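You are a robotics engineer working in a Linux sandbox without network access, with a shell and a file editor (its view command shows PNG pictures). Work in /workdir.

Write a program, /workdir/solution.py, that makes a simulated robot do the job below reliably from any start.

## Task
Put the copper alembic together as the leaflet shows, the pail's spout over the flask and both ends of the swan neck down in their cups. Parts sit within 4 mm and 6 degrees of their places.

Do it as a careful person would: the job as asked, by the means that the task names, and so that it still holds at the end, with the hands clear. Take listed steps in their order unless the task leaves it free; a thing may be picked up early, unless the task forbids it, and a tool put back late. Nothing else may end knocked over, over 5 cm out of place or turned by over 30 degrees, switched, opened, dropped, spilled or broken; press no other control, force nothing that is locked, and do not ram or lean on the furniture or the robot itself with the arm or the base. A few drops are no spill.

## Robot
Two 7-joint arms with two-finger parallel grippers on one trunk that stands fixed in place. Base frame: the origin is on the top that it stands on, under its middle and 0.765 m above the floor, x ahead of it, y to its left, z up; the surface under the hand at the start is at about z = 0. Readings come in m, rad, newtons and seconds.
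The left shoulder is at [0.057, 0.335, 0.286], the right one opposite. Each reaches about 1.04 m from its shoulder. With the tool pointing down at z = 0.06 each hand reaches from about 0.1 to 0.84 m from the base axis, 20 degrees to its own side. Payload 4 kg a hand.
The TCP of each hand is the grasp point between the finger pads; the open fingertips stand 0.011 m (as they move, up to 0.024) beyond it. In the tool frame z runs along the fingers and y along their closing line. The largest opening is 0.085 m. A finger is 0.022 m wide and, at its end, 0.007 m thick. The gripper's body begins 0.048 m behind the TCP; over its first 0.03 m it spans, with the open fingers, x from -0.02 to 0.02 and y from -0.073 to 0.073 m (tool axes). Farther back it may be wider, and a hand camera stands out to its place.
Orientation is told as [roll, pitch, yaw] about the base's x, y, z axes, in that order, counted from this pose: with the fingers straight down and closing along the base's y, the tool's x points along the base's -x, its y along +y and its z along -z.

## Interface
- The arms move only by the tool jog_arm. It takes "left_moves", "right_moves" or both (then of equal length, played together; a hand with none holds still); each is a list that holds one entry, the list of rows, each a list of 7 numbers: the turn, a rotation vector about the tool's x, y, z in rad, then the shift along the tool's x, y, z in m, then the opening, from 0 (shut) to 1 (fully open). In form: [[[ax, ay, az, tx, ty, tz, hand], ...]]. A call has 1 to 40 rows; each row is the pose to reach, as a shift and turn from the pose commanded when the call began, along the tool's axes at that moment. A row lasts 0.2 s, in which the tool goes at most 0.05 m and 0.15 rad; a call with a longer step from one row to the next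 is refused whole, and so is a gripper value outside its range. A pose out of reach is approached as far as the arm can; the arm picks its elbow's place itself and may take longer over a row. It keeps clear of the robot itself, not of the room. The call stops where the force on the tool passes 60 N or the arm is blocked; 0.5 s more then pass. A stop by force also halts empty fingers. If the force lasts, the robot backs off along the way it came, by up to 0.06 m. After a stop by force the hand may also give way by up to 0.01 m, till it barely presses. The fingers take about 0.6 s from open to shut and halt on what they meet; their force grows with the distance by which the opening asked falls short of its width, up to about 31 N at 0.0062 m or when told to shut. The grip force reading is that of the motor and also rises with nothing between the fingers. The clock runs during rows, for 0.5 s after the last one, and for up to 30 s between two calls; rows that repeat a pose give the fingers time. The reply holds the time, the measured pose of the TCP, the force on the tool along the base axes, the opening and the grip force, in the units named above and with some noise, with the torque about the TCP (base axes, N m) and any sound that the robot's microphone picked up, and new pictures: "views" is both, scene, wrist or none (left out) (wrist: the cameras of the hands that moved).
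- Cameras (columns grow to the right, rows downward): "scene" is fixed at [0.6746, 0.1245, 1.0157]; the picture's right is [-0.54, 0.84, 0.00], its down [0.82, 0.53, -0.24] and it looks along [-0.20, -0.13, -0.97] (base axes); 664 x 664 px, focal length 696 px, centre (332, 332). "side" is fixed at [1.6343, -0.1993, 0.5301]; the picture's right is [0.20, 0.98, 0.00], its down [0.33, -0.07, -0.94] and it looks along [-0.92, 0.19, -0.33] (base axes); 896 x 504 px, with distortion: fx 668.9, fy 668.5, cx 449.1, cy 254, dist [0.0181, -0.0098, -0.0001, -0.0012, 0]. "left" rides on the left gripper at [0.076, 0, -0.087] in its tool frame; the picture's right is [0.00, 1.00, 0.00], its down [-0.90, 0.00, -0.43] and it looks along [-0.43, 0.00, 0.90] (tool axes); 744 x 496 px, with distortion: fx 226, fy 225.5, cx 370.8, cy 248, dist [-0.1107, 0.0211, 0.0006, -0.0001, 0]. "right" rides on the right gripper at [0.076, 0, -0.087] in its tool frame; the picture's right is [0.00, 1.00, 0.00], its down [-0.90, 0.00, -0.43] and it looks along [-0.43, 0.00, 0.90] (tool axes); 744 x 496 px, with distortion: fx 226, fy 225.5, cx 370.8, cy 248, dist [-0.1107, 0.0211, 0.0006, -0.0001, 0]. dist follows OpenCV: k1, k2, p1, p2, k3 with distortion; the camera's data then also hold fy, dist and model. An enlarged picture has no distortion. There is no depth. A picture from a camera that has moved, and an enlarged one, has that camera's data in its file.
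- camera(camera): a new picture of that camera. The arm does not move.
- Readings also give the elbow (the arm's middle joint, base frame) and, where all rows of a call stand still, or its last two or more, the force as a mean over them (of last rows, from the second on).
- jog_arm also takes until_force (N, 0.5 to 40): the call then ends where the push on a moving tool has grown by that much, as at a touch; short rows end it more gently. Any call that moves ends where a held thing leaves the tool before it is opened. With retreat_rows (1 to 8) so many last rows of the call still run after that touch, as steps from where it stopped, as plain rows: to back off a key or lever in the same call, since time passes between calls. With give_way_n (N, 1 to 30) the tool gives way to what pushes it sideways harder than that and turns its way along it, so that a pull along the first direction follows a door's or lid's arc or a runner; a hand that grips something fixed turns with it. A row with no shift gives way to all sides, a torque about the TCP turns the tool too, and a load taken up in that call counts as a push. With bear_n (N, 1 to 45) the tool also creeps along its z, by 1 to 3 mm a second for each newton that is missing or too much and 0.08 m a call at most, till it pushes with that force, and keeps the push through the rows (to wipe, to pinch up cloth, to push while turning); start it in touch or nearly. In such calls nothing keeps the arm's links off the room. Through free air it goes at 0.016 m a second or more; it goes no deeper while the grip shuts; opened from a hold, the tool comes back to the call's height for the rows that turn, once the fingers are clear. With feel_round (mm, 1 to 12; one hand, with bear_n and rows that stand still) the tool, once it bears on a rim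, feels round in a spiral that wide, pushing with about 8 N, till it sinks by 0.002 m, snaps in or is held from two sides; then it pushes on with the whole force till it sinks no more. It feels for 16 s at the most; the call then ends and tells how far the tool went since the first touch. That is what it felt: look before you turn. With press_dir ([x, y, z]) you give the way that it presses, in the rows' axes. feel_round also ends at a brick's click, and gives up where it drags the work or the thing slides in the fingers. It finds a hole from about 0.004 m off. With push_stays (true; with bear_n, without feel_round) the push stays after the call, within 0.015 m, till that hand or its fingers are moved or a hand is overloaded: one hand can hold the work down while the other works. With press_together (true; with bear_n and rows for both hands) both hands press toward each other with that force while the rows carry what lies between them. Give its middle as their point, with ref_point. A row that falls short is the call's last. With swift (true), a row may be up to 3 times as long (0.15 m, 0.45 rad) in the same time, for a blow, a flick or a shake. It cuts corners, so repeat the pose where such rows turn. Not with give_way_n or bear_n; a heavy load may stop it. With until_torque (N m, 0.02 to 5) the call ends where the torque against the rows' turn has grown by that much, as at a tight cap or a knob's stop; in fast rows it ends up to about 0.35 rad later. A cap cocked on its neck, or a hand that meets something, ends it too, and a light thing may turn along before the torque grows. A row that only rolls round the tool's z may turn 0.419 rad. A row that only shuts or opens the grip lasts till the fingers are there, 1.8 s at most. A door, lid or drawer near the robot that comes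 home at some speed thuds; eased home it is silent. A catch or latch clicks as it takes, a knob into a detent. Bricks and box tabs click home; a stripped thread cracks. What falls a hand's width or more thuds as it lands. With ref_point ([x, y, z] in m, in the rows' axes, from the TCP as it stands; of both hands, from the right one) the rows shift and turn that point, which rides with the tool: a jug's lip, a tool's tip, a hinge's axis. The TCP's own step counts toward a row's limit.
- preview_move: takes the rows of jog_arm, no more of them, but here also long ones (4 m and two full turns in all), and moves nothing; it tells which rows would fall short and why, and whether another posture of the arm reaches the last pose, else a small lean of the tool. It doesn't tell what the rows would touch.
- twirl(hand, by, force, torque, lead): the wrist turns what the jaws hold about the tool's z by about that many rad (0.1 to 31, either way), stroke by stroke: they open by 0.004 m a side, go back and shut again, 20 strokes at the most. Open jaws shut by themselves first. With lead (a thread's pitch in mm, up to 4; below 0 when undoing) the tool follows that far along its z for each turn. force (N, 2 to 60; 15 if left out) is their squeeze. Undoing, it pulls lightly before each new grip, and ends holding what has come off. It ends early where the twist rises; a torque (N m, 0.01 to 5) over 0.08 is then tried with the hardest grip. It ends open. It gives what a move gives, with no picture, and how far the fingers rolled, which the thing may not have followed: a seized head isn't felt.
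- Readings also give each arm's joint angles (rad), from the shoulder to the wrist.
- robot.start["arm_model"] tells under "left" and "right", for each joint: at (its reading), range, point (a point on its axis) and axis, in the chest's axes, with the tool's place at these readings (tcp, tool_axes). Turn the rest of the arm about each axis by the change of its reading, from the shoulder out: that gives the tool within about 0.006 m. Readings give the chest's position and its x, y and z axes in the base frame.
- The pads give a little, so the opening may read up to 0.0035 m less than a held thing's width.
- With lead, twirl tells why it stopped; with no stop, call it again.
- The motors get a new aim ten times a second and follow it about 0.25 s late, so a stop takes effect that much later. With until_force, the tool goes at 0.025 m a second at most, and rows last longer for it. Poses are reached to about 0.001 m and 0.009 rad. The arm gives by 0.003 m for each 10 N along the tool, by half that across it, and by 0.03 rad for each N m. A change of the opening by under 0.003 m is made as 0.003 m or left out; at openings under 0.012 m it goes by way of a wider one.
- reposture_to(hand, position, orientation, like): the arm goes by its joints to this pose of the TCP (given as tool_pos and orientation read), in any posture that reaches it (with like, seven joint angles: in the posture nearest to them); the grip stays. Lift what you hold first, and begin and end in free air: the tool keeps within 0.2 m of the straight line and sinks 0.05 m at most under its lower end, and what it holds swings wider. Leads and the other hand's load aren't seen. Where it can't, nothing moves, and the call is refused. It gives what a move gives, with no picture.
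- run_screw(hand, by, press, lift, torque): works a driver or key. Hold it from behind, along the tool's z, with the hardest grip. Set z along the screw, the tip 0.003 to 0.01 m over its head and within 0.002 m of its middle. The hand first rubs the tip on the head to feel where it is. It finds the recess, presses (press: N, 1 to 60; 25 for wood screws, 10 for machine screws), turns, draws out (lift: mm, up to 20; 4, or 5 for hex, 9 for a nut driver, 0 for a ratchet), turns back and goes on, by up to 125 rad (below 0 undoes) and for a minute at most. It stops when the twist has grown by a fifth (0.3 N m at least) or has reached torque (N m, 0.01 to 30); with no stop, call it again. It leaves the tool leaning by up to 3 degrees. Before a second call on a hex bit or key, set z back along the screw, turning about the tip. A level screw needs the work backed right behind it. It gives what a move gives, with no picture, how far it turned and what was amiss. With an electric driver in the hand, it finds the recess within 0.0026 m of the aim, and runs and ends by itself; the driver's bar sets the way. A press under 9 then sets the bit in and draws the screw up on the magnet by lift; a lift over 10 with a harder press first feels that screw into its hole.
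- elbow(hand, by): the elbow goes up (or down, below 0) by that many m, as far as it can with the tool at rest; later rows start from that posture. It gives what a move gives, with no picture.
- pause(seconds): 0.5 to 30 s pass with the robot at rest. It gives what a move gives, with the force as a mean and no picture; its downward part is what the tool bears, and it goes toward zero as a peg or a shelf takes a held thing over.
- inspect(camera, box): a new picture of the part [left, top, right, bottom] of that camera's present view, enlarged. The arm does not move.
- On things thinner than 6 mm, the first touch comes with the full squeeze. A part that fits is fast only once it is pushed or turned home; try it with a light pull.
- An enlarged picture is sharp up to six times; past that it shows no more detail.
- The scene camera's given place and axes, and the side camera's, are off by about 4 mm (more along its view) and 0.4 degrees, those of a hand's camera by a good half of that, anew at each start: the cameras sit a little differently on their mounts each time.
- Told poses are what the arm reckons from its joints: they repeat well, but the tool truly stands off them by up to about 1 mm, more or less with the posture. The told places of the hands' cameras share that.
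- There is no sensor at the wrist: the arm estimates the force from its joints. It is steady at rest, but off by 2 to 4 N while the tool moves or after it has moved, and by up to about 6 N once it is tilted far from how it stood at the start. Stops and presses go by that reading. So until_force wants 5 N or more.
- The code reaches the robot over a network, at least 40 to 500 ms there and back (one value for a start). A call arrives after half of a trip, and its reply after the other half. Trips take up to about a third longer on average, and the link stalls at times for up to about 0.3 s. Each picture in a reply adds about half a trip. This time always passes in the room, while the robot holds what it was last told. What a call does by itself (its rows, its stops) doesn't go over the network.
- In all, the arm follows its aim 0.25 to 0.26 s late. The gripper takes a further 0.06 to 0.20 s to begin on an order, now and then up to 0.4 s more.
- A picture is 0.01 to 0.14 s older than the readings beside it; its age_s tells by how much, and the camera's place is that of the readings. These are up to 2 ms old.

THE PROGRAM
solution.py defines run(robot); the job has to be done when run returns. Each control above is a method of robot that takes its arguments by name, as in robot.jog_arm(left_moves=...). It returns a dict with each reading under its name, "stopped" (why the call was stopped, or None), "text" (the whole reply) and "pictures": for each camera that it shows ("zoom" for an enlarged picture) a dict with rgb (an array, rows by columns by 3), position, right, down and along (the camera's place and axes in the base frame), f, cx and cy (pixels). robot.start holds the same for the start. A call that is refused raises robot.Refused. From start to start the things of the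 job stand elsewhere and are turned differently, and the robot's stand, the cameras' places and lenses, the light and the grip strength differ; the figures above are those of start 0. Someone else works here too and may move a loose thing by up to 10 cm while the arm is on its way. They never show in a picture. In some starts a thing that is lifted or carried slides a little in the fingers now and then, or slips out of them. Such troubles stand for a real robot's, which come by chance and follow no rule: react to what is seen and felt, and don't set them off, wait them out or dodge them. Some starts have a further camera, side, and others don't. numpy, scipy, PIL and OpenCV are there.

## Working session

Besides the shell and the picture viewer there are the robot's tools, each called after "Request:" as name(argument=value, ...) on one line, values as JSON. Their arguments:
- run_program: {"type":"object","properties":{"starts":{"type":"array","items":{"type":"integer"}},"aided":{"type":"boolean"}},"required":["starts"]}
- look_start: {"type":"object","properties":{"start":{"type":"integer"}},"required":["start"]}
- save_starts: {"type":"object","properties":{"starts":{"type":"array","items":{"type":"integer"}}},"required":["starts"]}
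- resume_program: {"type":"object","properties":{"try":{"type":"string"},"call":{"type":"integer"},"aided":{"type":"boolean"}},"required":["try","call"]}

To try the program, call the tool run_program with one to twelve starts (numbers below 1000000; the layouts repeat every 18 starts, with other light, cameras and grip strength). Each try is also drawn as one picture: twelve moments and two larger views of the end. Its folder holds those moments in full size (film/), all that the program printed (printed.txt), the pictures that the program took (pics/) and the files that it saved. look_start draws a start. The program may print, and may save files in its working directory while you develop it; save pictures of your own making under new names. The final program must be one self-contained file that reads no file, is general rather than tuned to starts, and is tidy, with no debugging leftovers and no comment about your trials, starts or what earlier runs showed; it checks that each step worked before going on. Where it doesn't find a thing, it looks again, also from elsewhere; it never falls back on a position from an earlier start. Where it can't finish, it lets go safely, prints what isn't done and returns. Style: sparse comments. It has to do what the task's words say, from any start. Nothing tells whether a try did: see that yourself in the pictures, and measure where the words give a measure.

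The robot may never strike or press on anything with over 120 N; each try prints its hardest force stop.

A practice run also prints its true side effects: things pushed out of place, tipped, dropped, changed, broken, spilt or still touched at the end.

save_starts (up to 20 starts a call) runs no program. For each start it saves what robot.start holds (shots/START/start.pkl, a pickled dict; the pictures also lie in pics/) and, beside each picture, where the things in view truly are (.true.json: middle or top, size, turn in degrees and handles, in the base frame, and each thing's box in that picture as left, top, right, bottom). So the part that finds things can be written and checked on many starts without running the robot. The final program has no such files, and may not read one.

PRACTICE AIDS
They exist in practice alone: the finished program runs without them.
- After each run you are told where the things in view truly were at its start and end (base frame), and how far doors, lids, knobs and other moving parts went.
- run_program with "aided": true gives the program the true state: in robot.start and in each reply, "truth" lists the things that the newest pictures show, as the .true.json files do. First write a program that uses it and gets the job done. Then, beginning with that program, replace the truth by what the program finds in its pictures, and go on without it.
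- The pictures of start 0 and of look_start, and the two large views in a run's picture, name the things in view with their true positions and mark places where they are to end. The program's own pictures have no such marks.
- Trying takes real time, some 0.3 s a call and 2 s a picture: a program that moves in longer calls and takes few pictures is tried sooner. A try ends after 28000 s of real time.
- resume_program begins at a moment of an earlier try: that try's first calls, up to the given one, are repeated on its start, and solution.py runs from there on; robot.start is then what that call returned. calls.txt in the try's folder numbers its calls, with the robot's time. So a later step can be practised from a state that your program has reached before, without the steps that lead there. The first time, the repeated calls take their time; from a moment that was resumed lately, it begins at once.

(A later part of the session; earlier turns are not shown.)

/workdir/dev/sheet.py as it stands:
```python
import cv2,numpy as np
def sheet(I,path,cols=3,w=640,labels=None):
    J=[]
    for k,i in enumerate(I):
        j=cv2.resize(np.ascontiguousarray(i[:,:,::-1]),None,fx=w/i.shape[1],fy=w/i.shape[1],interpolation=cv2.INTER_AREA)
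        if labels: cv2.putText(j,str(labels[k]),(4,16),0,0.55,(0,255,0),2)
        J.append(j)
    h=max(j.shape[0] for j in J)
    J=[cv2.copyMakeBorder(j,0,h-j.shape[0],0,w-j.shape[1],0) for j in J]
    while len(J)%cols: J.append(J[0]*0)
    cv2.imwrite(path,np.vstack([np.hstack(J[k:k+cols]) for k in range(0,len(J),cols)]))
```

```bash
cd /workdir && ls && wc -l src/*.py solution.py && ls runs | tail -8 && grep -n -i -E "flask|MOVED|SEARCH" runs/037_start118/log.txt | head -60
```

```text
__pycache__
build.sh
dev
pics
runs
shots
solution.py
src
start0
view
    78 src/00_head.py
   146 src/10_shapes.py
   138 src/20_parts.py
   176 src/30_fit.py
   225 src/40_arm.py
    99 src/50_room.py
   176 src/60_find.py
   324 src/70_table.py
   437 src/80_job.py
  1799 solution.py
  3598 total
036_start118
036_start119
036_start120
037_start112
037_start116
037_start117
037_start118
037_start119
12:[44 92s] SEARCH 1.0 stan 156|tray 157|seco 140|leaf 207 cpu 16
18:[69 155s] SEARCH 1.0 burn 139|braz 178|boil 165|siev 163|colu 145|helm 148|flas 127|pail 180|coil 140|neck 149 cpu 23
22:[77 199s]    MOVED spirit burner [0.675, 0.02, 0.02] -97.0 -> [0.714, 0.032, 0.02] -99.0 0
23:[78 199s]    MOVED spirit burner [0.714, 0.032, 0.02] -99.0 -> [0.732, 0.037, 0.02] -99.0 0
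26:[79 202s]    MOVED spirit burner [0.732, 0.037, 0.02] -99.0 -> [0.748, 0.041, 0.02] -100.0 0
35:[116 271s] SEARCH 1.0 stan 156|tray 161|seco 143|leaf 206 cpu 15
41:[141 332s] SEARCH 1.0 burn 124|braz 179|boil 164|siev 157|colu 151|helm 153|flas 121|pail 182|coil 139|neck 149 cpu 21
108:[297 628s] PLAN flask left [399. 160.  45.] w36 head -135->-45 tilt 10->10 cost cpu 0.5
111:[305 648s]   see take flask : flask e1.42 s1.00 shift [-0.7 -0.3  0. ] vs truth [-0.8  0.   0. ] yaw 2
113:[308 654s]   see take flask : flask e0.00 s0.00 shift [0. 0. 0.] vs truth [-0.8  0.   0. ] yaw 2
114:[308 654s] TROUBLE in believe : the flask is not where it was
119:[333 700s] SEARCH 1.0 flas 123|pail 177|coil 139|neck 147 cpu 19
122:[349 758s] STUDY flask e1.30 at [397. 158.  37.] lean 0 guess off 1 | truth err [-0.  0.  1.] tilt 0 cpu 9
123:[349 758s] PLAN flask left [399. 160.  46.] w36 head -135->-45 tilt 10->10 cost cpu 0.4
124:[351 771s]   see take flask : flask e1.44 s1.00 shift [-0.8 -0.6 -0. ] vs truth [-1.3 -0.2  1.5] yaw 2
126:[354 776s]   see take flask : flask e0.50 s0.16 shift [-2.8 -5.   0. ] vs truth [-4.1 -5.2  1.5] yaw 2
127:[354 776s] TROUBLE in believe : the flask is not where it was
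130:[371 802s] SEARCH 1.0 flas 120|pail 173|coil 115 E3|neck 162 cpu 18
134:[388 857s] STUDY flask e1.30 at [396. 158.  38.] lean 0 guess off 1 | truth err [-1.  0.  2.] tilt 0 cpu 9
135:[388 857s] PLAN flask left [398. 161.  47.] w36 head -120->-45 tilt 10->10 cost cpu 0.4
136:[390 869s]   see take flask : flask e1.27 s1.00 shift [-0.7 -1.  -0. ] vs truth [-1.4 -0.9  1.8] yaw 2
138:[393 874s]   see take flask : flask e0.00 s0.00 shift [0. 0. 0.] vs truth [-1.4 -0.9  1.8] yaw 2
139:[393 874s] TROUBLE in believe : the flask is not where it was
146:[420 927s] SEARCH 1.0 flas 118|pail 159|coil 117|neck 156 cpu 17
151:[438 986s] STUDY flask e1.30 at [397. 158.  37.] lean 0 guess off 1 | truth err [-0.  0.  1.] tilt 0 cpu 10
152:[438 986s] PLAN flask left [397. 161.  46.] w36 head -105->-45 tilt 10->10 cost cpu 0.4
153:[440 999s]   see take flask : flask e1.45 s1.00 shift [-0.4 -1.  -0. ] vs truth [-0.7 -0.8  1.5] yaw 2
155:[443 1005s]   see take flask : flask e1.11 s0.89 shift [-0.2 -0.3 -0. ] vs truth [-1.  -1.   1.5] yaw 2
157:[446 1013s]   see put flask : stand e1.40 s1.00 shift [-0.4  0.1 -0. ] vs truth [-0.6  0.6 -0. ] yaw -0
160:[455 1025s]   sits flask True e1.53 s0.85 off [ 0.6 -0.2  0.1] lean 0.2 vs truth [-0.1  0.6  0.1] yaw 1 [0.018, 0.074]
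198:[522 1142s]   sits flask True e1.46 s1.00 off [ 0.5 -0.2  0.8] lean 0.3 vs truth [-0.1  0.9  0.8] yaw 1 [0.018, 0.074]
203:[544 1183s] SEARCH 1.0 neck 147 cpu 14
230:[597 1290s] END real 1401 {'brazier', 'column', 'flask', 'coil', 'neck', 'burner', 'boiler', 'sieve', 'pail', 'helmet'} {'jog_arm': 881, 'reposture_to': 144, 'inspect': 97, 'camera': 12} cpu 233
```

```bash
cd /workdir && cat src/80_job.py
```

```text
# ---------------------------------------------------------------- the job

LEVEL = np.array([3 * MM, 3 * MM, 0, 0, 0, 0])
TURNING = LEVEL + [0, 0, 0, 0, 0, 0.05]
FREE = np.array([5 * MM] * 3 + [0.15] * 3)
CIRCLE = np.array([bearing(angle) for angle in HEADINGS])
SWEEP = np.array([(0.34, 0.31, 0), (0.44, 0.16, 0), (0.56, 0.06, 0), (0.68, -0.02, 0), (0.77, -0.14, 0)])
SLANTS = (0, 0), (0.9, 0.12), (-0.9, 0.12)
MERITS = 1.0, 0.85, 0.75   # what a find needs after one, two and three sweeps
PRESENT = 0.65             # the evidence that it takes to believe a close look
OVER_PARTS = 0.145         # an empty hand travels this high, in case a part has been moved
HOVER = 24 * MM            # a part waits this high over the rim of its socket
TRIES = 5


def around(name, pose, margin):
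    points = pose.out(skin(name, 8 * MM))
    return (points[:, None] + margin * np.vstack([np.eye(3)[:2], -np.eye(3)[:2]])).reshape(-1, 3)


class Job:
    def __init__(self, robot):
        self.robot = robot
        self.arms = [Arm(robot, side) for side in ("left", "right")]
        self.table = Table()
        self.carried = self.home = self.first_views = None

    # ---- moving

    def travel(self, arm, goal, load=None):
        """Goes there over all that is known, once the other arm is out of the way; by its rest pose if need be."""
        room = self.table.room()
        for other in self.arms:
            if other is not arm and max(apart(other.aim, other.rest)) > 0.03:
                other.follow(room.way(other, other.aim, other.rest, hand_points(other.width), OVER_PARTS), 0.03)
        hand = hand_points(max(arm.width, arm.opening))
        body, lowest, step = (hand, OVER_PARTS, 0.03) if load is None else (np.vstack([hand, load]), 0.0, 0.022)
        try:
            ways = [room.way(arm, arm.aim, goal, body, lowest)]
        except NoWay:
            ways = [room.way(arm, *ends, body, lowest) for ends in ((arm.aim, arm.rest), (arm.rest, goal))]
        for way in ways:
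            arm.follow(way, step)

    def look(self, spot, height, swing=0.0, back=0.0):
        """Brings a hand's camera about that high over the spot and that far short of it; gives the arm."""
        room, body = self.table.room(), hand_points(OPEN)
        options = [(abs(short - back) + 0.04 * abs(veer) + higher + 0.03 * (apart(arm.aim, arm.rest)[0] < 0.03)
                    - 0.15 * arm.sign * spot[1], arm, short, swing + veer, height + higher)
                   for arm in self.arms for short in np.arange(0, 0.5, 0.04) for veer in (0, 0.5, -0.5, 1, -1)
                   for higher in (0, 0.04, 0.08, 0.14)]
        for _, arm, short, veer, high in sorted(options, key=lambda option: option[0]):
            heading = np.arctan2(*(spot - arm.shoulder)[1::-1]) + veer
            R = attitude(heading, 0.18 + np.arctan2(short, high))
            tool = Pose(spot - short * bearing(heading) + high * UP - R @ arm.lens.p, R)
            if room.passes(arm, tool, body, 0.05) and room.lift(tool.out(body), 0.028) == 0:
                try:
                    self.travel(arm, tool)
                    return arm
                except NoWay:
                    pass
        raise Trouble("no hand can get a view")

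    # ---- finding

    def sweep(self, number):
        """Takes a camera over the table, from another side each time; gives the arm and the spot under it."""
        number %= len(SLANTS)
        for spot in SWEEP[::(-1) ** number]:
            yield self.look(spot, 0.42, *SLANTS[number]), spot

    def find_furniture(self, first):
        table, views, wanted = self.table, [], FURNITURE
        left, right = self.arms
        for arm, tool in ((right, Pose((0.34, -0.25, 0.42), attitude(0, 0.55))),
                          (left, Pose((0.42, 0.04, 0.42), attitude(-1.0, 0.85)))):
            self.travel(arm, tool)
            views.append(arm.overview())
        table.flowers = find_flowers(views)
        for number, bar in enumerate(MERITS, first):
            views += [arm.overview() for arm, _ in self.sweep(number)]
            table.things = {name: pose for name, pose in table.things.items() if name not in (*wanted, *PARTS)}
            table.search(wanted, Relief(views, *AREA, 5 * MM), bar)
            wanted = [name for name in wanted if name not in table.things]
            if not wanted:
                break
        if "stand" in wanted:
            raise Trouble("the stand is not to be seen")
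        self.look_down("stand", 0.2)

    def find_parts(self, first):
        """Finds all parts that are not on the stand; for what it misses it looks again from elsewhere."""
        table, views = self.table, []

        def missing():
            return [name for name in PARTS if name not in table.things]

        table.things = {name: pose for name, pose in table.things.items() if name not in PARTS or name in table.placed}
        for number, bar in enumerate(MERITS, first):
            if not missing():
                break
            latest = [arm.view(spot + 0.23 * CIRCLE) for arm, spot in self.sweep(number)]
            views, self.first_views = views + latest, self.first_views or latest
            relief = Relief(views, *AREA, 2 * MM)
            table.search(missing(), relief, bar)
            if "neck" in table.things:
                table.things.setdefault("rack", table.things["neck"])
            known = {name: pose for name, pose in table.things.items() if name in PARTS}
            spots = table.lying_neck(relief) if "neck" in missing() else []
            for spot in spots + newcomers(self.first_views, latest, known)[:len(missing()) + 2]:
                if missing():
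                    self.study(missing(), spot)

    def study(self, names, spot):
        """Looks at a place from three sides and measures the one of the parts that is there; tells whether one is."""
        table, reach = self.table, max(map(size_of, names)) + 0.03
        views = [self.look(spot, 0.22, *slant).view(spot + reach * CIRCLE, table.screens(*names)) for slant in SLANTS]
        name, fit = max(((name, table.fit(name, spot, views)) for name in names), key=lambda find: find[1].evidence)
        if fit.evidence > PRESENT:
            table.things[name] = fit.pose
            table.unsure.pop(name, None)
        return fit.evidence > PRESENT

    def look_down(self, name, height=0.16, aside=(0, 0, 0)):
        """Looks down on a thing, or past it, to tell how it is turned."""
        table, pose = self.table, self.table.things[name]
        arm = self.look(pose.out(aside) + height_of(name) * UP, height)
        view = arm.view(around(name, pose, 0.04), table.screens(name))
        pieces = [piece for piece in body_of(name) if piece is not HELIX]
        fit = refine([view], pieces, slide(view, pieces, pose, 10 * MM), LEVEL if name in PARTS else TURNING)
        if name in PARTS:
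            part = PARTS[name]
            pose = swivel([view], part.mark, SHAPES[name], fit.pose, np.radians(np.arange(0, 360 / part.ways, 2)))
            fit = refine([view], pieces + part.mark, pose, TURNING)
        self.believe(name, fit, 12 * MM)

    def find_turn(self, name):
        self.look_down(name)
        if name == "coil":   # from straight above, its cup hides most of the lead
            self.look_down(name, aside=0.07 * bearing(0.6))
        return self.table.things[name].yaw

    def examine(self, name, closely):
        """Takes the looks that a part needs before its grip is chosen."""
        things = self.table.things
        if name in self.table.placed:
            closely = apart(things[name], self.table.seat(name))[0] > 4 * MM
        if (closely or things[name].lean > 0.01) and not self.study([name], things[name].out(middle_of(name))):
            raise Trouble(f"the {name} is not where it was")
        if PARTS[name].mark and name != "neck" and things[name].lean < 0.1:
            self.find_turn(name)

    def believe(self, name, fit, leeway):
        if fit.evidence < PRESENT or np.linalg.norm(fit.pose.p - self.table.things[name].p) > leeway:
            raise Trouble(f"the {name} is not where it was")
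        self.table.things[name] = fit.pose

    def locate(self, name, arm, reach):
        """Measures a part that stands before the hand."""
        pose, pieces = self.table.things[name], SHAPES[name]
        if name == "neck" and max(apart(pose, self.table.things.get("rack", Pose())) / [8 * MM, 0.06]) < 1:
            pieces = pieces + SHAPES["rack"]
        view = arm.view(around(name, pose, reach), self.table.screens(name, "rack"))
        freedom = TURNING if PARTS[name].mark or pose.lean > 0.1 else LEVEL
        fit = refine([view], pieces, slide(view, pieces, pose, reach), freedom, pivot=middle_of(name))
        self.believe(name, fit, 7 * MM)

    def side_view(self, pose):
        """A picture of the neck from the camera that is most square to it, trued up on the parts around it."""
        things, marks = self.table.things, ("helmet", "pail", "coil")
        arm = max(self.arms, key=lambda arm: abs(unit(pose.into((arm.pose @ arm.lens).p))[1]))
        view = arm.view(np.vstack([around(name, things[name], 0.01) for name in marks] + [around("neck", pose, 0.01)]))
        hands, shifts = [(fingers(arm.width), arm.pose) for arm in self.arms], []
        for name in marks:
            view.screens = hands + self.table.screens(name, "neck") + [(SHAPES["neck"], pose)]
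            axes = view.axes(things[name].p)
            start = slide(view, body_of(name), things[name], 7 * MM, axes.T[:2])
            shifts.append(things[name].p - refine([view], body_of(name), start, LEVEL, axes=axes).pose.p)
        view.camera, view.screens = view.camera.moved(np.median(shifts, 0)), hands + self.table.screens("neck")
        return view

    def sight(self, name, pose, arm):
        if name == "neck" and abs(unit(pose.into((arm.pose @ arm.lens).p) - middle_of(name))[1]) < 0.5:
            return self.side_view(pose)
        return arm.view(around(name, pose, 0.01), self.table.screens(name))

    def in_hand(self, plan, view=None):
        """Checks that the part is still in the fingers and measures how it sits there now."""
        self.check_grip(plan)
        name, tool = plan.name, plan.arm.pose
        pivot, pose = plan.pinch, tool @ plan.held
        view = view or self.sight(name, pose, plan.arm)

        def fit_from(pose):
            return refine([view], SHAPES[name], pose, [2 * MM, 0.3 * MM, 1.5 * MM, 0.005, 0.03, 0.005],
                          pivot=pivot, axes=tool.R)

        swung = (pose @ Pose(pivot, turn(angle * tool.R[:, 1] @ pose.R)) @ Pose(-pivot)
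                 for angle in np.radians(range(-12, 13, 3)))
        fit, slid = fit_from(pose), max((fit_from(slide(view, SHAPES[name], start, 10 * MM, tool.R.T[[0, 2]]))
                                         for start in swung), key=lambda fit: fit.evidence)
        if slid.evidence > fit.evidence + 0.1:
            fit = slid
        if fit.evidence < 0.5:
            raise Trouble(f"the {name} has shifted in the hand")
        plan.held = tool.inv() @ fit.pose

    def check_grip(self, plan):
        if abs(plan.arm.width - plan.width) > 5 * MM:
            raise Trouble(f"the {plan.name} is not in the hand")

    def sits(self, name, arm):
        """Whether a part is on its seat; None if it does not show there at all."""
        table, pieces, pose = self.table, SHAPES[name], self.table.things[name]
        view = self.sight(name, pose, arm)
        pose = slide(view, pieces, pose, 8 * MM, view.axes(pose.p).T[:2])
        fit = refine([view], pieces, pose, [3 * MM] * 3 + [0.03] * 3)
        if fit.evidence < PRESENT or not top_shows(view, name, fit.pose):
            return None
        seat = Pose(table.seat(name).p).spun(fit.pose.yaw)
        miss = fit.pose.out(skin(name, 8 * MM)) - seat.out(skin(name, 8 * MM))
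        right = bool(np.linalg.norm(miss[:, :2], axis=1).max() < 4.5 * MM and miss[:, 2].max() < 3.5 * MM)
        table.things[name] = seat if right else fit.pose
        return right

    def audit(self):
        """Looks from several sides at what shows on the stand, and strikes off what is not on its seat."""
        table = self.table
        table.things.update(table.ghosts())
        table.placed.update(table.unsure)
        table.unsure.clear()
        for name in reversed(PARTS):
            if name in table.placed and (name == "flask" or not table.cover(name)):
                verdicts = []
                for swing, _ in SLANTS:
                    if True not in verdicts:
                        arm = self.look(table.things[name].p + height_of(name) * UP, 0.16, swing, 0.08)
                        verdicts.append(self.sits(name, arm))
                settled = name == "coil" and name in table.seated
                right = True in verdicts and (settled or self.turned_right(name))
                table.seated.discard(name)
                if right:
                    table.seated.add(name)
                elif set(verdicts) == {None}:
                    table.placed.remove(name)
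                    table.unsure[name] = table.things["stand"].inv() @ table.things.pop(name)

    def turned_right(self, name):
        """Whether the pail's spout is over the flask, or the coil is in line with the stand."""
        if name not in ("pail", "coil"):
            return True
        yaw, things = self.find_turn(name), self.table.things
        line = things["flask"].p - things["pail"].p if name == "pail" else things["stand"].R[:, 0]
        return abs(wrap(yaw - np.arctan2(line[1], line[0]))) < 0.07

    # ---- handling

    def take(self, plan):
        name, arm, things = plan.name, plan.arm, self.table.things
        arm.opening = OPEN
        self.travel(arm, plan.tool(things[name]) @ plan.away)
        self.locate(name, arm, 15 * MM)
        arm.opening = min(plan.width + 12 * MM, OPEN)
        arm.go(plan.tool(things[name]) @ plan.away)
        if not arm.go(plan.tool(things[name]), step=0.012, until_force=9):
            raise Trouble(f"the hand met something by the {name}")
        self.locate(name, arm, 6 * MM)
        if abs(arm.pose.into(plan.tool(things[name]).p)[1]) > 1.2 * MM:
            arm.go(plan.tool(things[name]))
        arm.grip(0)
        self.check_grip(plan)
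        self.carried, self.home, pinch = plan, things.pop(name), plan.pinch
        self.table.placed.discard(name)
        self.table.seated.discard(name)
        plan.held = arm.pose.inv() @ self.home
        plan.held.p[1] -= plan.held.out(pinch)[1]

    def sockets(self, name):
        bases = {PARTS[name].base: PARTS[name].socket}
        return {**bases, "helmet": SHAPES["helmet"]} if name == "neck" else bases

    def lookout(self, plan, height):
        """A pose beside the seat from which the camera sees the socket past the part."""
        name, arm, table = plan.name, plan.arm, self.table
        room, body = table.room(), np.vstack([hand_points(arm.width), plan.load])
        over = plan.tool(table.seat(name) @ plan.stance, PARTS[name].depth * MM + height)

        def merit(tool):
            screens = [(fingers(arm.width), tool), (SHAPES[name], tool @ plan.held), ([DISH], table.things["stand"])]
            view, sights = View(arm.whole, tool @ arm.lens, screens), []
            for base, pieces in self.sockets(name).items():
                points, _, seen = outline(view, pieces, table.things[base], 5 * MM)
                sights.append(seen and seen * unit(view.camera.p - table.things[base].out(points.mean(0)))[2])
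            return min(sights) - np.linalg.norm(tool.p - over.p) - 0.3 * np.linalg.norm(tool.p - arm.aim.p)

        tools = [over.moved(aside * bearing(angle) + higher * UP) for angle in HEADINGS[::2]
                 for aside, higher in ((0.035, 0.0), (0.06, 0.0), (0.09, 0.0), (0.06, 0.04), (0.09, 0.04))]
        tools = [tool for tool in tools if room.lift(tool.out(body), 0.014) == 0 and room.passes(arm, tool, body, 0.02)]
        return max(tools, key=merit, default=over)

    def measure_sockets(self, plan, height):
        name, arm, things = plan.name, plan.arm, self.table.things
        self.travel(arm, self.lookout(plan, height), plan.load)
        sockets = self.sockets(name)
        points = [things[base].out(piece.skin(8 * MM)) for base in sockets for piece in sockets[base]]
        view = arm.view(np.vstack(points + [around(name, arm.pose @ plan.held, 8 * MM)]))
        self.in_hand(plan, None if name == "neck" else view)
        view.screens += [(SHAPES[name], arm.pose @ plan.held), ([DISH], things["stand"])]
        for base, pieces in sockets.items():
            self.believe(base, refine([view], pieces, slide(view, pieces, things[base], 7 * MM), LEVEL), 8 * MM)

    def lower(self, plan, place, depth, play):
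        """Lets the part down into a place that deep; tells whether it got within the play of the bottom."""
        arm = plan.arm
        self.travel(arm, plan.tool(place, depth + HOVER), plan.load)
        arm.go(plan.tool(place, depth + play + 6 * MM))
        self.in_hand(plan)
        arm.go(plan.tool(place, depth + play + MM))
        for stir in (1.3 * MM, 0):
            arm.go(plan.tool(place, -0.7 * play), step=0.005, until_force=10)
            self.check_grip(plan)
            if plan.name == "neck" or arm.pose.p[2] > plan.tool(place, play).p[2]:
                self.in_hand(plan)
            short = arm.pose.p[2] - plan.tool(place).p[2]
            if short < play:
                return np.abs(arm.pose.out(plan.load) - plan.tool(place).out(plan.load)).max() < 2.5 * play
            if stir:
                arm.jog([plan.tool(place.moved(stir * way), short - 2 * MM) for way in CIRCLE[::2]])
        return False

    def release(self, plan, place):
        self.table.things[plan.name], self.carried = place, None
        plan.arm.withdraw(plan.arm.aim.R @ plan.away.p)

    def put(self, plan):
        name, table = plan.name, self.table
        if not table.placed:   # the empty stand is loose, so it is first checked from above its dish
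            self.measure_sockets(plan, 0.09)
        for _ in range(2):
            self.measure_sockets(plan, HOVER)
            place = table.seat(name) @ plan.stance
            if self.lower(plan, place, PARTS[name].depth * MM, 2.2 * MM):
                table.placed.add(name)
                self.release(plan, place)
                if not (self.sits(name, plan.arm) and self.turned_right(name)):
                    raise Trouble(f"the {name} does not sit right")
                table.seated.add(name)
                return
            plan.arm.go(plan.tool(place, PARTS[name].depth * MM + HOVER))
        raise Trouble(f"the {name} does not go in")

    def set_down(self, plan):
        if not self.lower(plan, plan.spot @ plan.stance, 0, 5 * MM):
            raise Trouble(f"something is in the way of the {plan.name}")
        self.release(plan, plan.result)

    def mount(self, name, again):
        """Takes a part to its seat, after standing it up or making room for it if need be."""
        table = self.table
        if name not in table.things:
            raise Trouble(f"the {name} is not to be seen")
        while cover := table.cover(name):
            plan = next(table.shifts(self.arms, cover), None)
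            if cover == "neck" or not plan:
                raise Trouble(f"the {cover} is in the way of the {name}")
            self.take(plan)
            self.set_down(plan)
        for move in range(5):
            self.examine(name, again or move > 0)
            plan = table.advance(self.arms, name) or table.detour(self.arms, name)
            if plan.name != name:
                self.examine(plan.name, False)
                plan = table.detour(self.arms, name)
            self.take(plan)
            if not plan.spot:
                return self.put(plan)
            self.set_down(plan)
        raise Trouble(f"the {name} cannot be brought to its seat")

    def free_hands(self):
        """Sets down what is still held where it came from, and draws the hands back."""
        plan, table = self.carried, self.table
        if plan:
            plan.arm.grip(0)
        if plan and plan.arm.width > 4 * MM:
            hanging = np.vstack([plan.load, plan.load - 0.02 * plan.arm.pose.R[2]])
            self.travel(plan.arm, plan.tool(self.home, 0.05), hanging)
            plan.arm.go(plan.tool(self.home, -1.5 * MM), step=0.005, until_force=8)
            self.release(plan, self.home)
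        elif plan:
            self.carried = None
            if not plan.spot:
                seat = table.seat(plan.name) @ plan.stance
                if np.linalg.norm((plan.tool(seat).p - plan.arm.pose.p)[:2]) < 0.02:
                    table.unsure[plan.name] = table.things["stand"].inv() @ seat
        for arm in self.arms:
            if arm.opening < OPEN:
                arm.withdraw(0.06 * UP)

    def assemble(self):
        """Works through the parts; after any trouble it frees its hands and takes stock again."""
        table, setbacks = self.table, []
        for arm in self.arms:
            arm.unwind()
            arm.calibrate()
        while table.remaining() and setbacks.count(len(table.seated)) < TRIES and len(setbacks) < 3 * TRIES:
            try:
                self.free_hands()
                self.audit()
                first = max(setbacks.count(len(table.seated)) - 1, 0)
                if not table.placed:
                    self.find_furniture(first)
                    self.audit()
                self.find_parts(first)
                while table.remaining():
                    self.mount(table.remaining()[0], len(table.seated) in setbacks)
            except Exception as trouble:   # also a refused call, or a picture that cannot be measured
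                print(f"Setback: {trouble}.")
                setbacks.append(len(table.seated))

    def finish(self):
        try:
            self.free_hands()
            for arm in self.arms:
                self.travel(arm, arm.rest)
        except (Trouble, self.robot.Refused) as trouble:
            print(f"The arms stay where they are: {trouble}.")
        missing = ", ".join(self.table.remaining())
        print(f"Not in place: {missing}." if missing else "The alembic is put together.")


def run(robot):
    job = Job(robot)
    job.assemble()
    job.finish()
```

```bash
cd /workdir && sed -n 104,160p runs/037_start118/log.txt | cut -c1-220; ls runs/037_start118 dev/data | head -40; cat dev/lib.py
```

```text
[288 617s]   see put helmet : column e1.42 s1.00 shift [ 0.1  0.1 -0. ] vs truth [-0.3 -0.  -0. ] yaw -134
[291 620s]   hand e1.41 s0.90 shift [-0.1  0.1  0.2] turn [-0.   0.2 -0. ] w 19.5 
[293 623s]   guarded True err [0.3 0.3 1.2] F [ 0.3 -1.3  2.1] lag [ 0.4 -0.2 -0.3]
[297 628s]   sits helmet True e1.34 s1.00 off [ 0.6  0.6 -0.3] lean 0.4 vs truth [ 0.4  0.6 -0.3] yaw -134 [0.195, 0.263]
[297 628s] PLAN flask left [399. 160.  45.] w36 head -135->-45 tilt 10->10 cost cpu 0.5
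[300 636s]   straighten right [0.19, -0.41, 0.3, 1.98, -0.19, 1.4, -0.48] -> [-0.34, -0.38, 0.02, 1.97, -0.34, 1.47, -0.22]
[304 648s]   straighten left [0.03, 0.52, -0.42, 1.93, 0.05, 0.8, 1.91] -> [0.31, 0.48, -0.02, 1.94, -0.2, 0.82, 2.17]
[305 648s]   see take flask : flask e1.42 s1.00 shift [-0.7 -0.3  0. ] vs truth [-0.8  0.   0. ] yaw 2
[307 654s]   guarded True err [ 0.3 -0.1 -0.5] F [-1.7 -0.1 -1.1] lag [-0.1 -0.4 -0.2]
[308 654s]   see take flask : flask e0.00 s0.00 shift [0. 0. 0.] vs truth [-0.8  0.   0. ] yaw 2
[308 654s] TROUBLE in believe : the flask is not where it was
[313 664s]   sits helmet True e1.47 s0.98 off [ 1.4  1.1 -0.5] lean 0.3 vs truth [ 1.1  1.1 -0.5] yaw -134 [0.195, 0.263]
[316 670s]   straighten left [1.09, -0.12, 0.46, 2.03, 0.19, 0.82, -0.34] -> [0.58, -0.09, 0.0, 2.01, 0.1, 0.81, -0.24]
[318 674s]   straighten left [0.4, -0.37, 0.22, 2.11, 0.1, 1.22, -0.14] -> [0.06, -0.35, 0.01, 2.1, -0.0, 1.21, 0.03]
[331 697s]   straighten right [0.04, 0.41, -0.39, 1.27, 0.09, 1.33, -0.44] -> [0.28, 0.38, -0.01, 1.28, -0.08, 1.33, -0.3]
[333 700s] SEARCH 1.0 flas 123|pail 177|coil 139|neck 147 cpu 19
[336 727s]   straighten right [0.05, -0.4, 0.23, 1.97, -0.23, 1.41, -0.41] -> [-0.34, -0.37, 0.02, 1.97, -0.33, 1.47, -0.22]
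[346 750s]   straighten left [1.32, -0.75, 0.59, 1.98, 0.32, 1.46, -1.37] -> [-0.36, -0.37, 0.01, 1.96, -0.34, 1.47, -0.21]
[349 758s] STUDY flask e1.30 at [397. 158.  37.] lean 0 guess off 1 | truth err [-0.  0.  1.] tilt 0 cpu 9
[349 758s] PLAN flask left [399. 160.  46.] w36 head -135->-45 tilt 10->10 cost cpu 0.4
[351 771s]   see take flask : flask e1.44 s1.00 shift [-0.8 -0.6 -0. ] vs truth [-1.3 -0.2  1.5] yaw 2
[353 776s]   guarded True err [-0.4  0.  -0.2] F [-1.5  0.6 -0.3] lag [ 0.1  0.2 -0.1]
[354 776s]   see take flask : flask e0.50 s0.16 shift [-2.8 -5.   0. ] vs truth [-4.1 -5.2  1.5] yaw 2
[354 776s] TROUBLE in believe : the flask is not where it was
[359 786s]   sits helmet True e1.48 s0.95 off [ 0.8  0.7 -0.7] lean 0.2 vs truth [ 0.5  0.6 -0.7] yaw -134 [0.195, 0.263]
[362 792s]   straighten left [1.0, 0.77, 0.59, 0.88, -0.22, 1.15, -0.41] -> [0.77, 0.74, 0.01, 0.86, 0.26, 1.16, -0.64]
[371 802s] SEARCH 1.0 flas 120|pail 173|coil 115 E3|neck 162 cpu 18
[373 824s]   straighten left [1.33, -0.2, 0.41, 2.27, 0.45, 0.96, -1.35] -> [0.85, -0.17, 0.01, 2.26, 0.35, 0.91, -1.22]
[378 833s]   straighten left [1.57, 0.22, 0.67, 2.29, 0.5, 0.56, -1.57] -> [1.03, 0.2, 0.03, 2.28, 0.7, 0.64, -1.79]
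[385 848s]   straighten left [1.18, -0.69, 0.58, 1.98, 0.25, 1.42, -1.24] -> [-0.36, -0.38, 0.01, 1.97, -0.34, 1.47, -0.21]
[388 857s] STUDY flask e1.30 at [396. 158.  38.] lean 0 guess off 1 | truth err [-1.  0.  2.] tilt 0 cpu 9
[388 857s] PLAN flask left [398. 161.  47.] w36 head -120->-45 tilt 10->10 cost cpu 0.4
[390 869s]   see take flask : flask e1.27 s1.00 shift [-0.7 -1.  -0. ] vs truth [-1.4 -0.9  1.8] yaw 2
[392 874s]   guarded True err [-0.2  0.  -0.1] F [-0.1 -0.5 -1.1] lag [ 0.3  0.2 -0.2]
[393 874s]   see take flask : flask e0.00 s0.00 shift [0. 0. 0.] vs truth [-1.4 -0.9  1.8] yaw 2
[393 874s] TROUBLE in believe : the flask is not where it was
[398 884s]   sits helmet True e1.44 s0.98 off [ 0.8  0.7 -0.4] lean 0.2 vs truth [ 0.5  0.7 -0.4] yaw -134 [0.195, 0.263]
[401 891s]   straighten left [0.72, -0.24, 0.54, 2.2, -0.32, 0.73, 0.85] -> [0.09, -0.18, 0.04, 2.18, -0.53, 0.81, 1.09]
[404 898s]   straighten left [-0.14, -0.18, 0.8, 2.08, -0.32, 1.35, 1.99] -> [-1.1, -0.1, -0.02, 2.06, -0.41, 1.42, 2.16]
[407 903s]   straighten left [-0.68, 0.12, -0.39, 1.85, -0.44, 1.24, 1.77] -> [-0.34, 0.1, -0.01, 1.86, -0.48, 1.26, 1.82]
[415 917s]   straighten left [0.04, -0.4, 0.22, 1.97, -0.23, 1.41, -0.4] -> [-0.36, -0.37, 0.01, 1.96, -0.34, 1.47, -0.21]
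[418 924s]   straighten right [-0.12, 0.13, -0.64, 1.66, 0.23, 1.13, -1.2] -> [0.42, 0.09, -0.03, 1.68, 0.13, 1.11, -1.11]
[420 927s] SEARCH 1.0 flas 118|pail 159|coil 117|neck 156 cpu 17
[424 954s]   straighten right [0.3, -0.43, 0.35, 1.98, -0.16, 1.38, -0.55] -> [-0.35, -0.37, 0.01, 1.97, -0.34, 1.47, -0.22]
[426 959s]   straighten left [0.01, 0.09, -0.47, 2.21, 0.06, 0.68, -0.04] -> [0.46, 0.06, 0.01, 2.22, -0.0, 0.68, 0.02]
[430 967s]   straighten left [1.51, 0.66, 0.39, 1.84, 0.39, 1.08, -2.34] -> [1.26, 0.64, 0.03, 1.83, 0.58, 1.17, -2.53]
[435 978s]   straighten left [1.13, -0.66, 0.59, 1.98, 0.22, 1.4, -1.19] -> [-0.36, -0.37, 0.01, 1.96, -0.34, 1.47, -0.22]
[438 986s] STUDY flask e1.30 at [397. 158.  37.] lean 0 guess off 1 | truth err [-0.  0.  1.] tilt 0 cpu 10
[438 986s] PLAN flask left [397. 161.  46.] w36 head -105->-45 tilt 10->10 cost cpu 0.4
[440 999s]   see take flask : flask e1.45 s1.00 shift [-0.4 -1.  -0. ] vs truth [-0.7 -0.8  1.5] yaw 2
[442 1005s]   guarded True err [ 0.4  0.3 -0.1] F [-1.9 -0.1  0.3] lag [ 0.2  0.1 -0.2]
[443 1005s]   see take flask : flask e1.11 s0.89 shift [-0.2 -0.3 -0. ] vs truth [-1.  -1.   1.5] yaw 2
[446 1013s]   hand e1.33 s0.96 shift [-1.2  0.   2.8] turn [-0.   0.1 -0. ] w 34.8 SLID
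[446 1013s]   see put flask : stand e1.40 s1.00 shift [-0.4  0.1 -0. ] vs truth [-0.6  0.6 -0. ] yaw -0
[449 1018s]   hand e1.31 s0.67 shift [-0.1 -0.   0.2] turn [0.  0.1 0. ] w 34.8 
[451 1021s]   guarded True err [ 0.1 -0.1  1.6] F [-3.4  0.9  3.7] lag [-0.1  0.2 -1. ]
[455 1025s]   sits flask True e1.53 s0.85 off [ 0.6 -0.2  0.1] lean 0.2 vs truth [-0.1  0.6  0.1] yaw 1 [0.018, 0.074]
dev/data:
028_start67
028_start68
028_start69
029_start70
029_start71
029_start72
029_start73
029_start74
029_start75
030_start78
031_start70
031_start72
031_start73
031_start75
031_start80
031_start81
032_start82
032_start83
032_start84
032_start85
033_start86
033_start87
033_start88
033_start89
033_start90
033_start91
033_start92
033_start93
033_start94
033_start95
034_start100
034_start101
034_start102
034_start103
034_start104
034_start105
034_start96
034_start97
034_start98
import sys,glob,pickle,json; sys.path.insert(0,'/workdir/dev')
exec(''.join(open(f).read() for f in sorted(glob.glob(__import__('os').environ.get('SRC','/workdir/src')+'/*.py'))))
from sheet import sheet
np.set_printoptions(precision=2,suppress=True,linewidth=200)
NAMES=dict(burner='spirit burner',brazier='iron brazier ring',boiler='copper boiler',sieve='brass sieve',column='lavender column',helmet='onion helmet',flask='blue glass flask',pail='cooling pail',coil='cooling coil',neck='swan neck',stand='alembic stand',leaflet='alembic leaflet')
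def true_pose(T,n):
    t=T[NAMES[n]]; c=np.array(t['centre']); c[2]=t['foot_top_z'][0]; a=np.radians(t['yaw'])
    if n=='pail': c-=0.016*bearing(a)
    return Pose(c,turn(UP*a))
def tcp_of(r,h): return Pose(r[h+'_tool_pos'],Rotation.from_euler('xyz',r[h+'_orientation']).as_matrix()@np.diag([-1.,1,-1]))
def draw(view,pieces,pose,im=None,k=1,col=(0,255,0),sp=1.5):
    if im is None: im=cv2.resize(view.rgb,None,fx=k,fy=k,interpolation=cv2.INTER_CUBIC)
    P,N,_=outline(view,pieces,pose,sp*MM)
    for u in (view.project(pose.out(P))+0.5)*k-0.5: cv2.circle(im,tuple(np.round(u*8).astype(int)),6,col,-1,cv2.LINE_AA,3)
    return im
def crop(view,pieces,pose,im,k=1,m=15):
    P,N,_=outline(view,pieces,pose,2*MM); U=view.project(pose.out(P))*k
    if not len(U): return im
    c=(U.min(0)+U.max(0))/2; h=(U.max(0)-U.min(0)).max()/2+m
    return cv2.getRectSubPix(im,(int(2*h),int(2*h)),tuple(c.astype(float)))
def recs(run):
    R=pickle.load(open(f'/workdir/runs/{run}/recs.pkl','rb'))
    F=[f for f in sorted(glob.glob(f'/workdir/runs/{run}/pics/*.png'),key=lambda f:int(f.split('/')[-1].split('_')[0])) if not f.split('/')[-1].startswith('000')]
    assert len(F)==len(R),(len(F),len(R))
    for r,f in zip(R,F): r['file']=f
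    return R
def pic_of(r):
    p=dict(r['pic']); p['rgb']=cv2.imread(r['file'])[:,:,::-1].copy(); return p
def view_of(r,screens=()):
    p=pic_of(r)
    if r['cam'] in('left','right'):
        t=tcp_of(r['r'],r['cam']); return View(p,t@Pose(*r['state']['lens'][r['cam']]),[(fingers(r['r'][r['cam']+'_gripper_width']),t),*screens])
    return View(p,None,screens)
```

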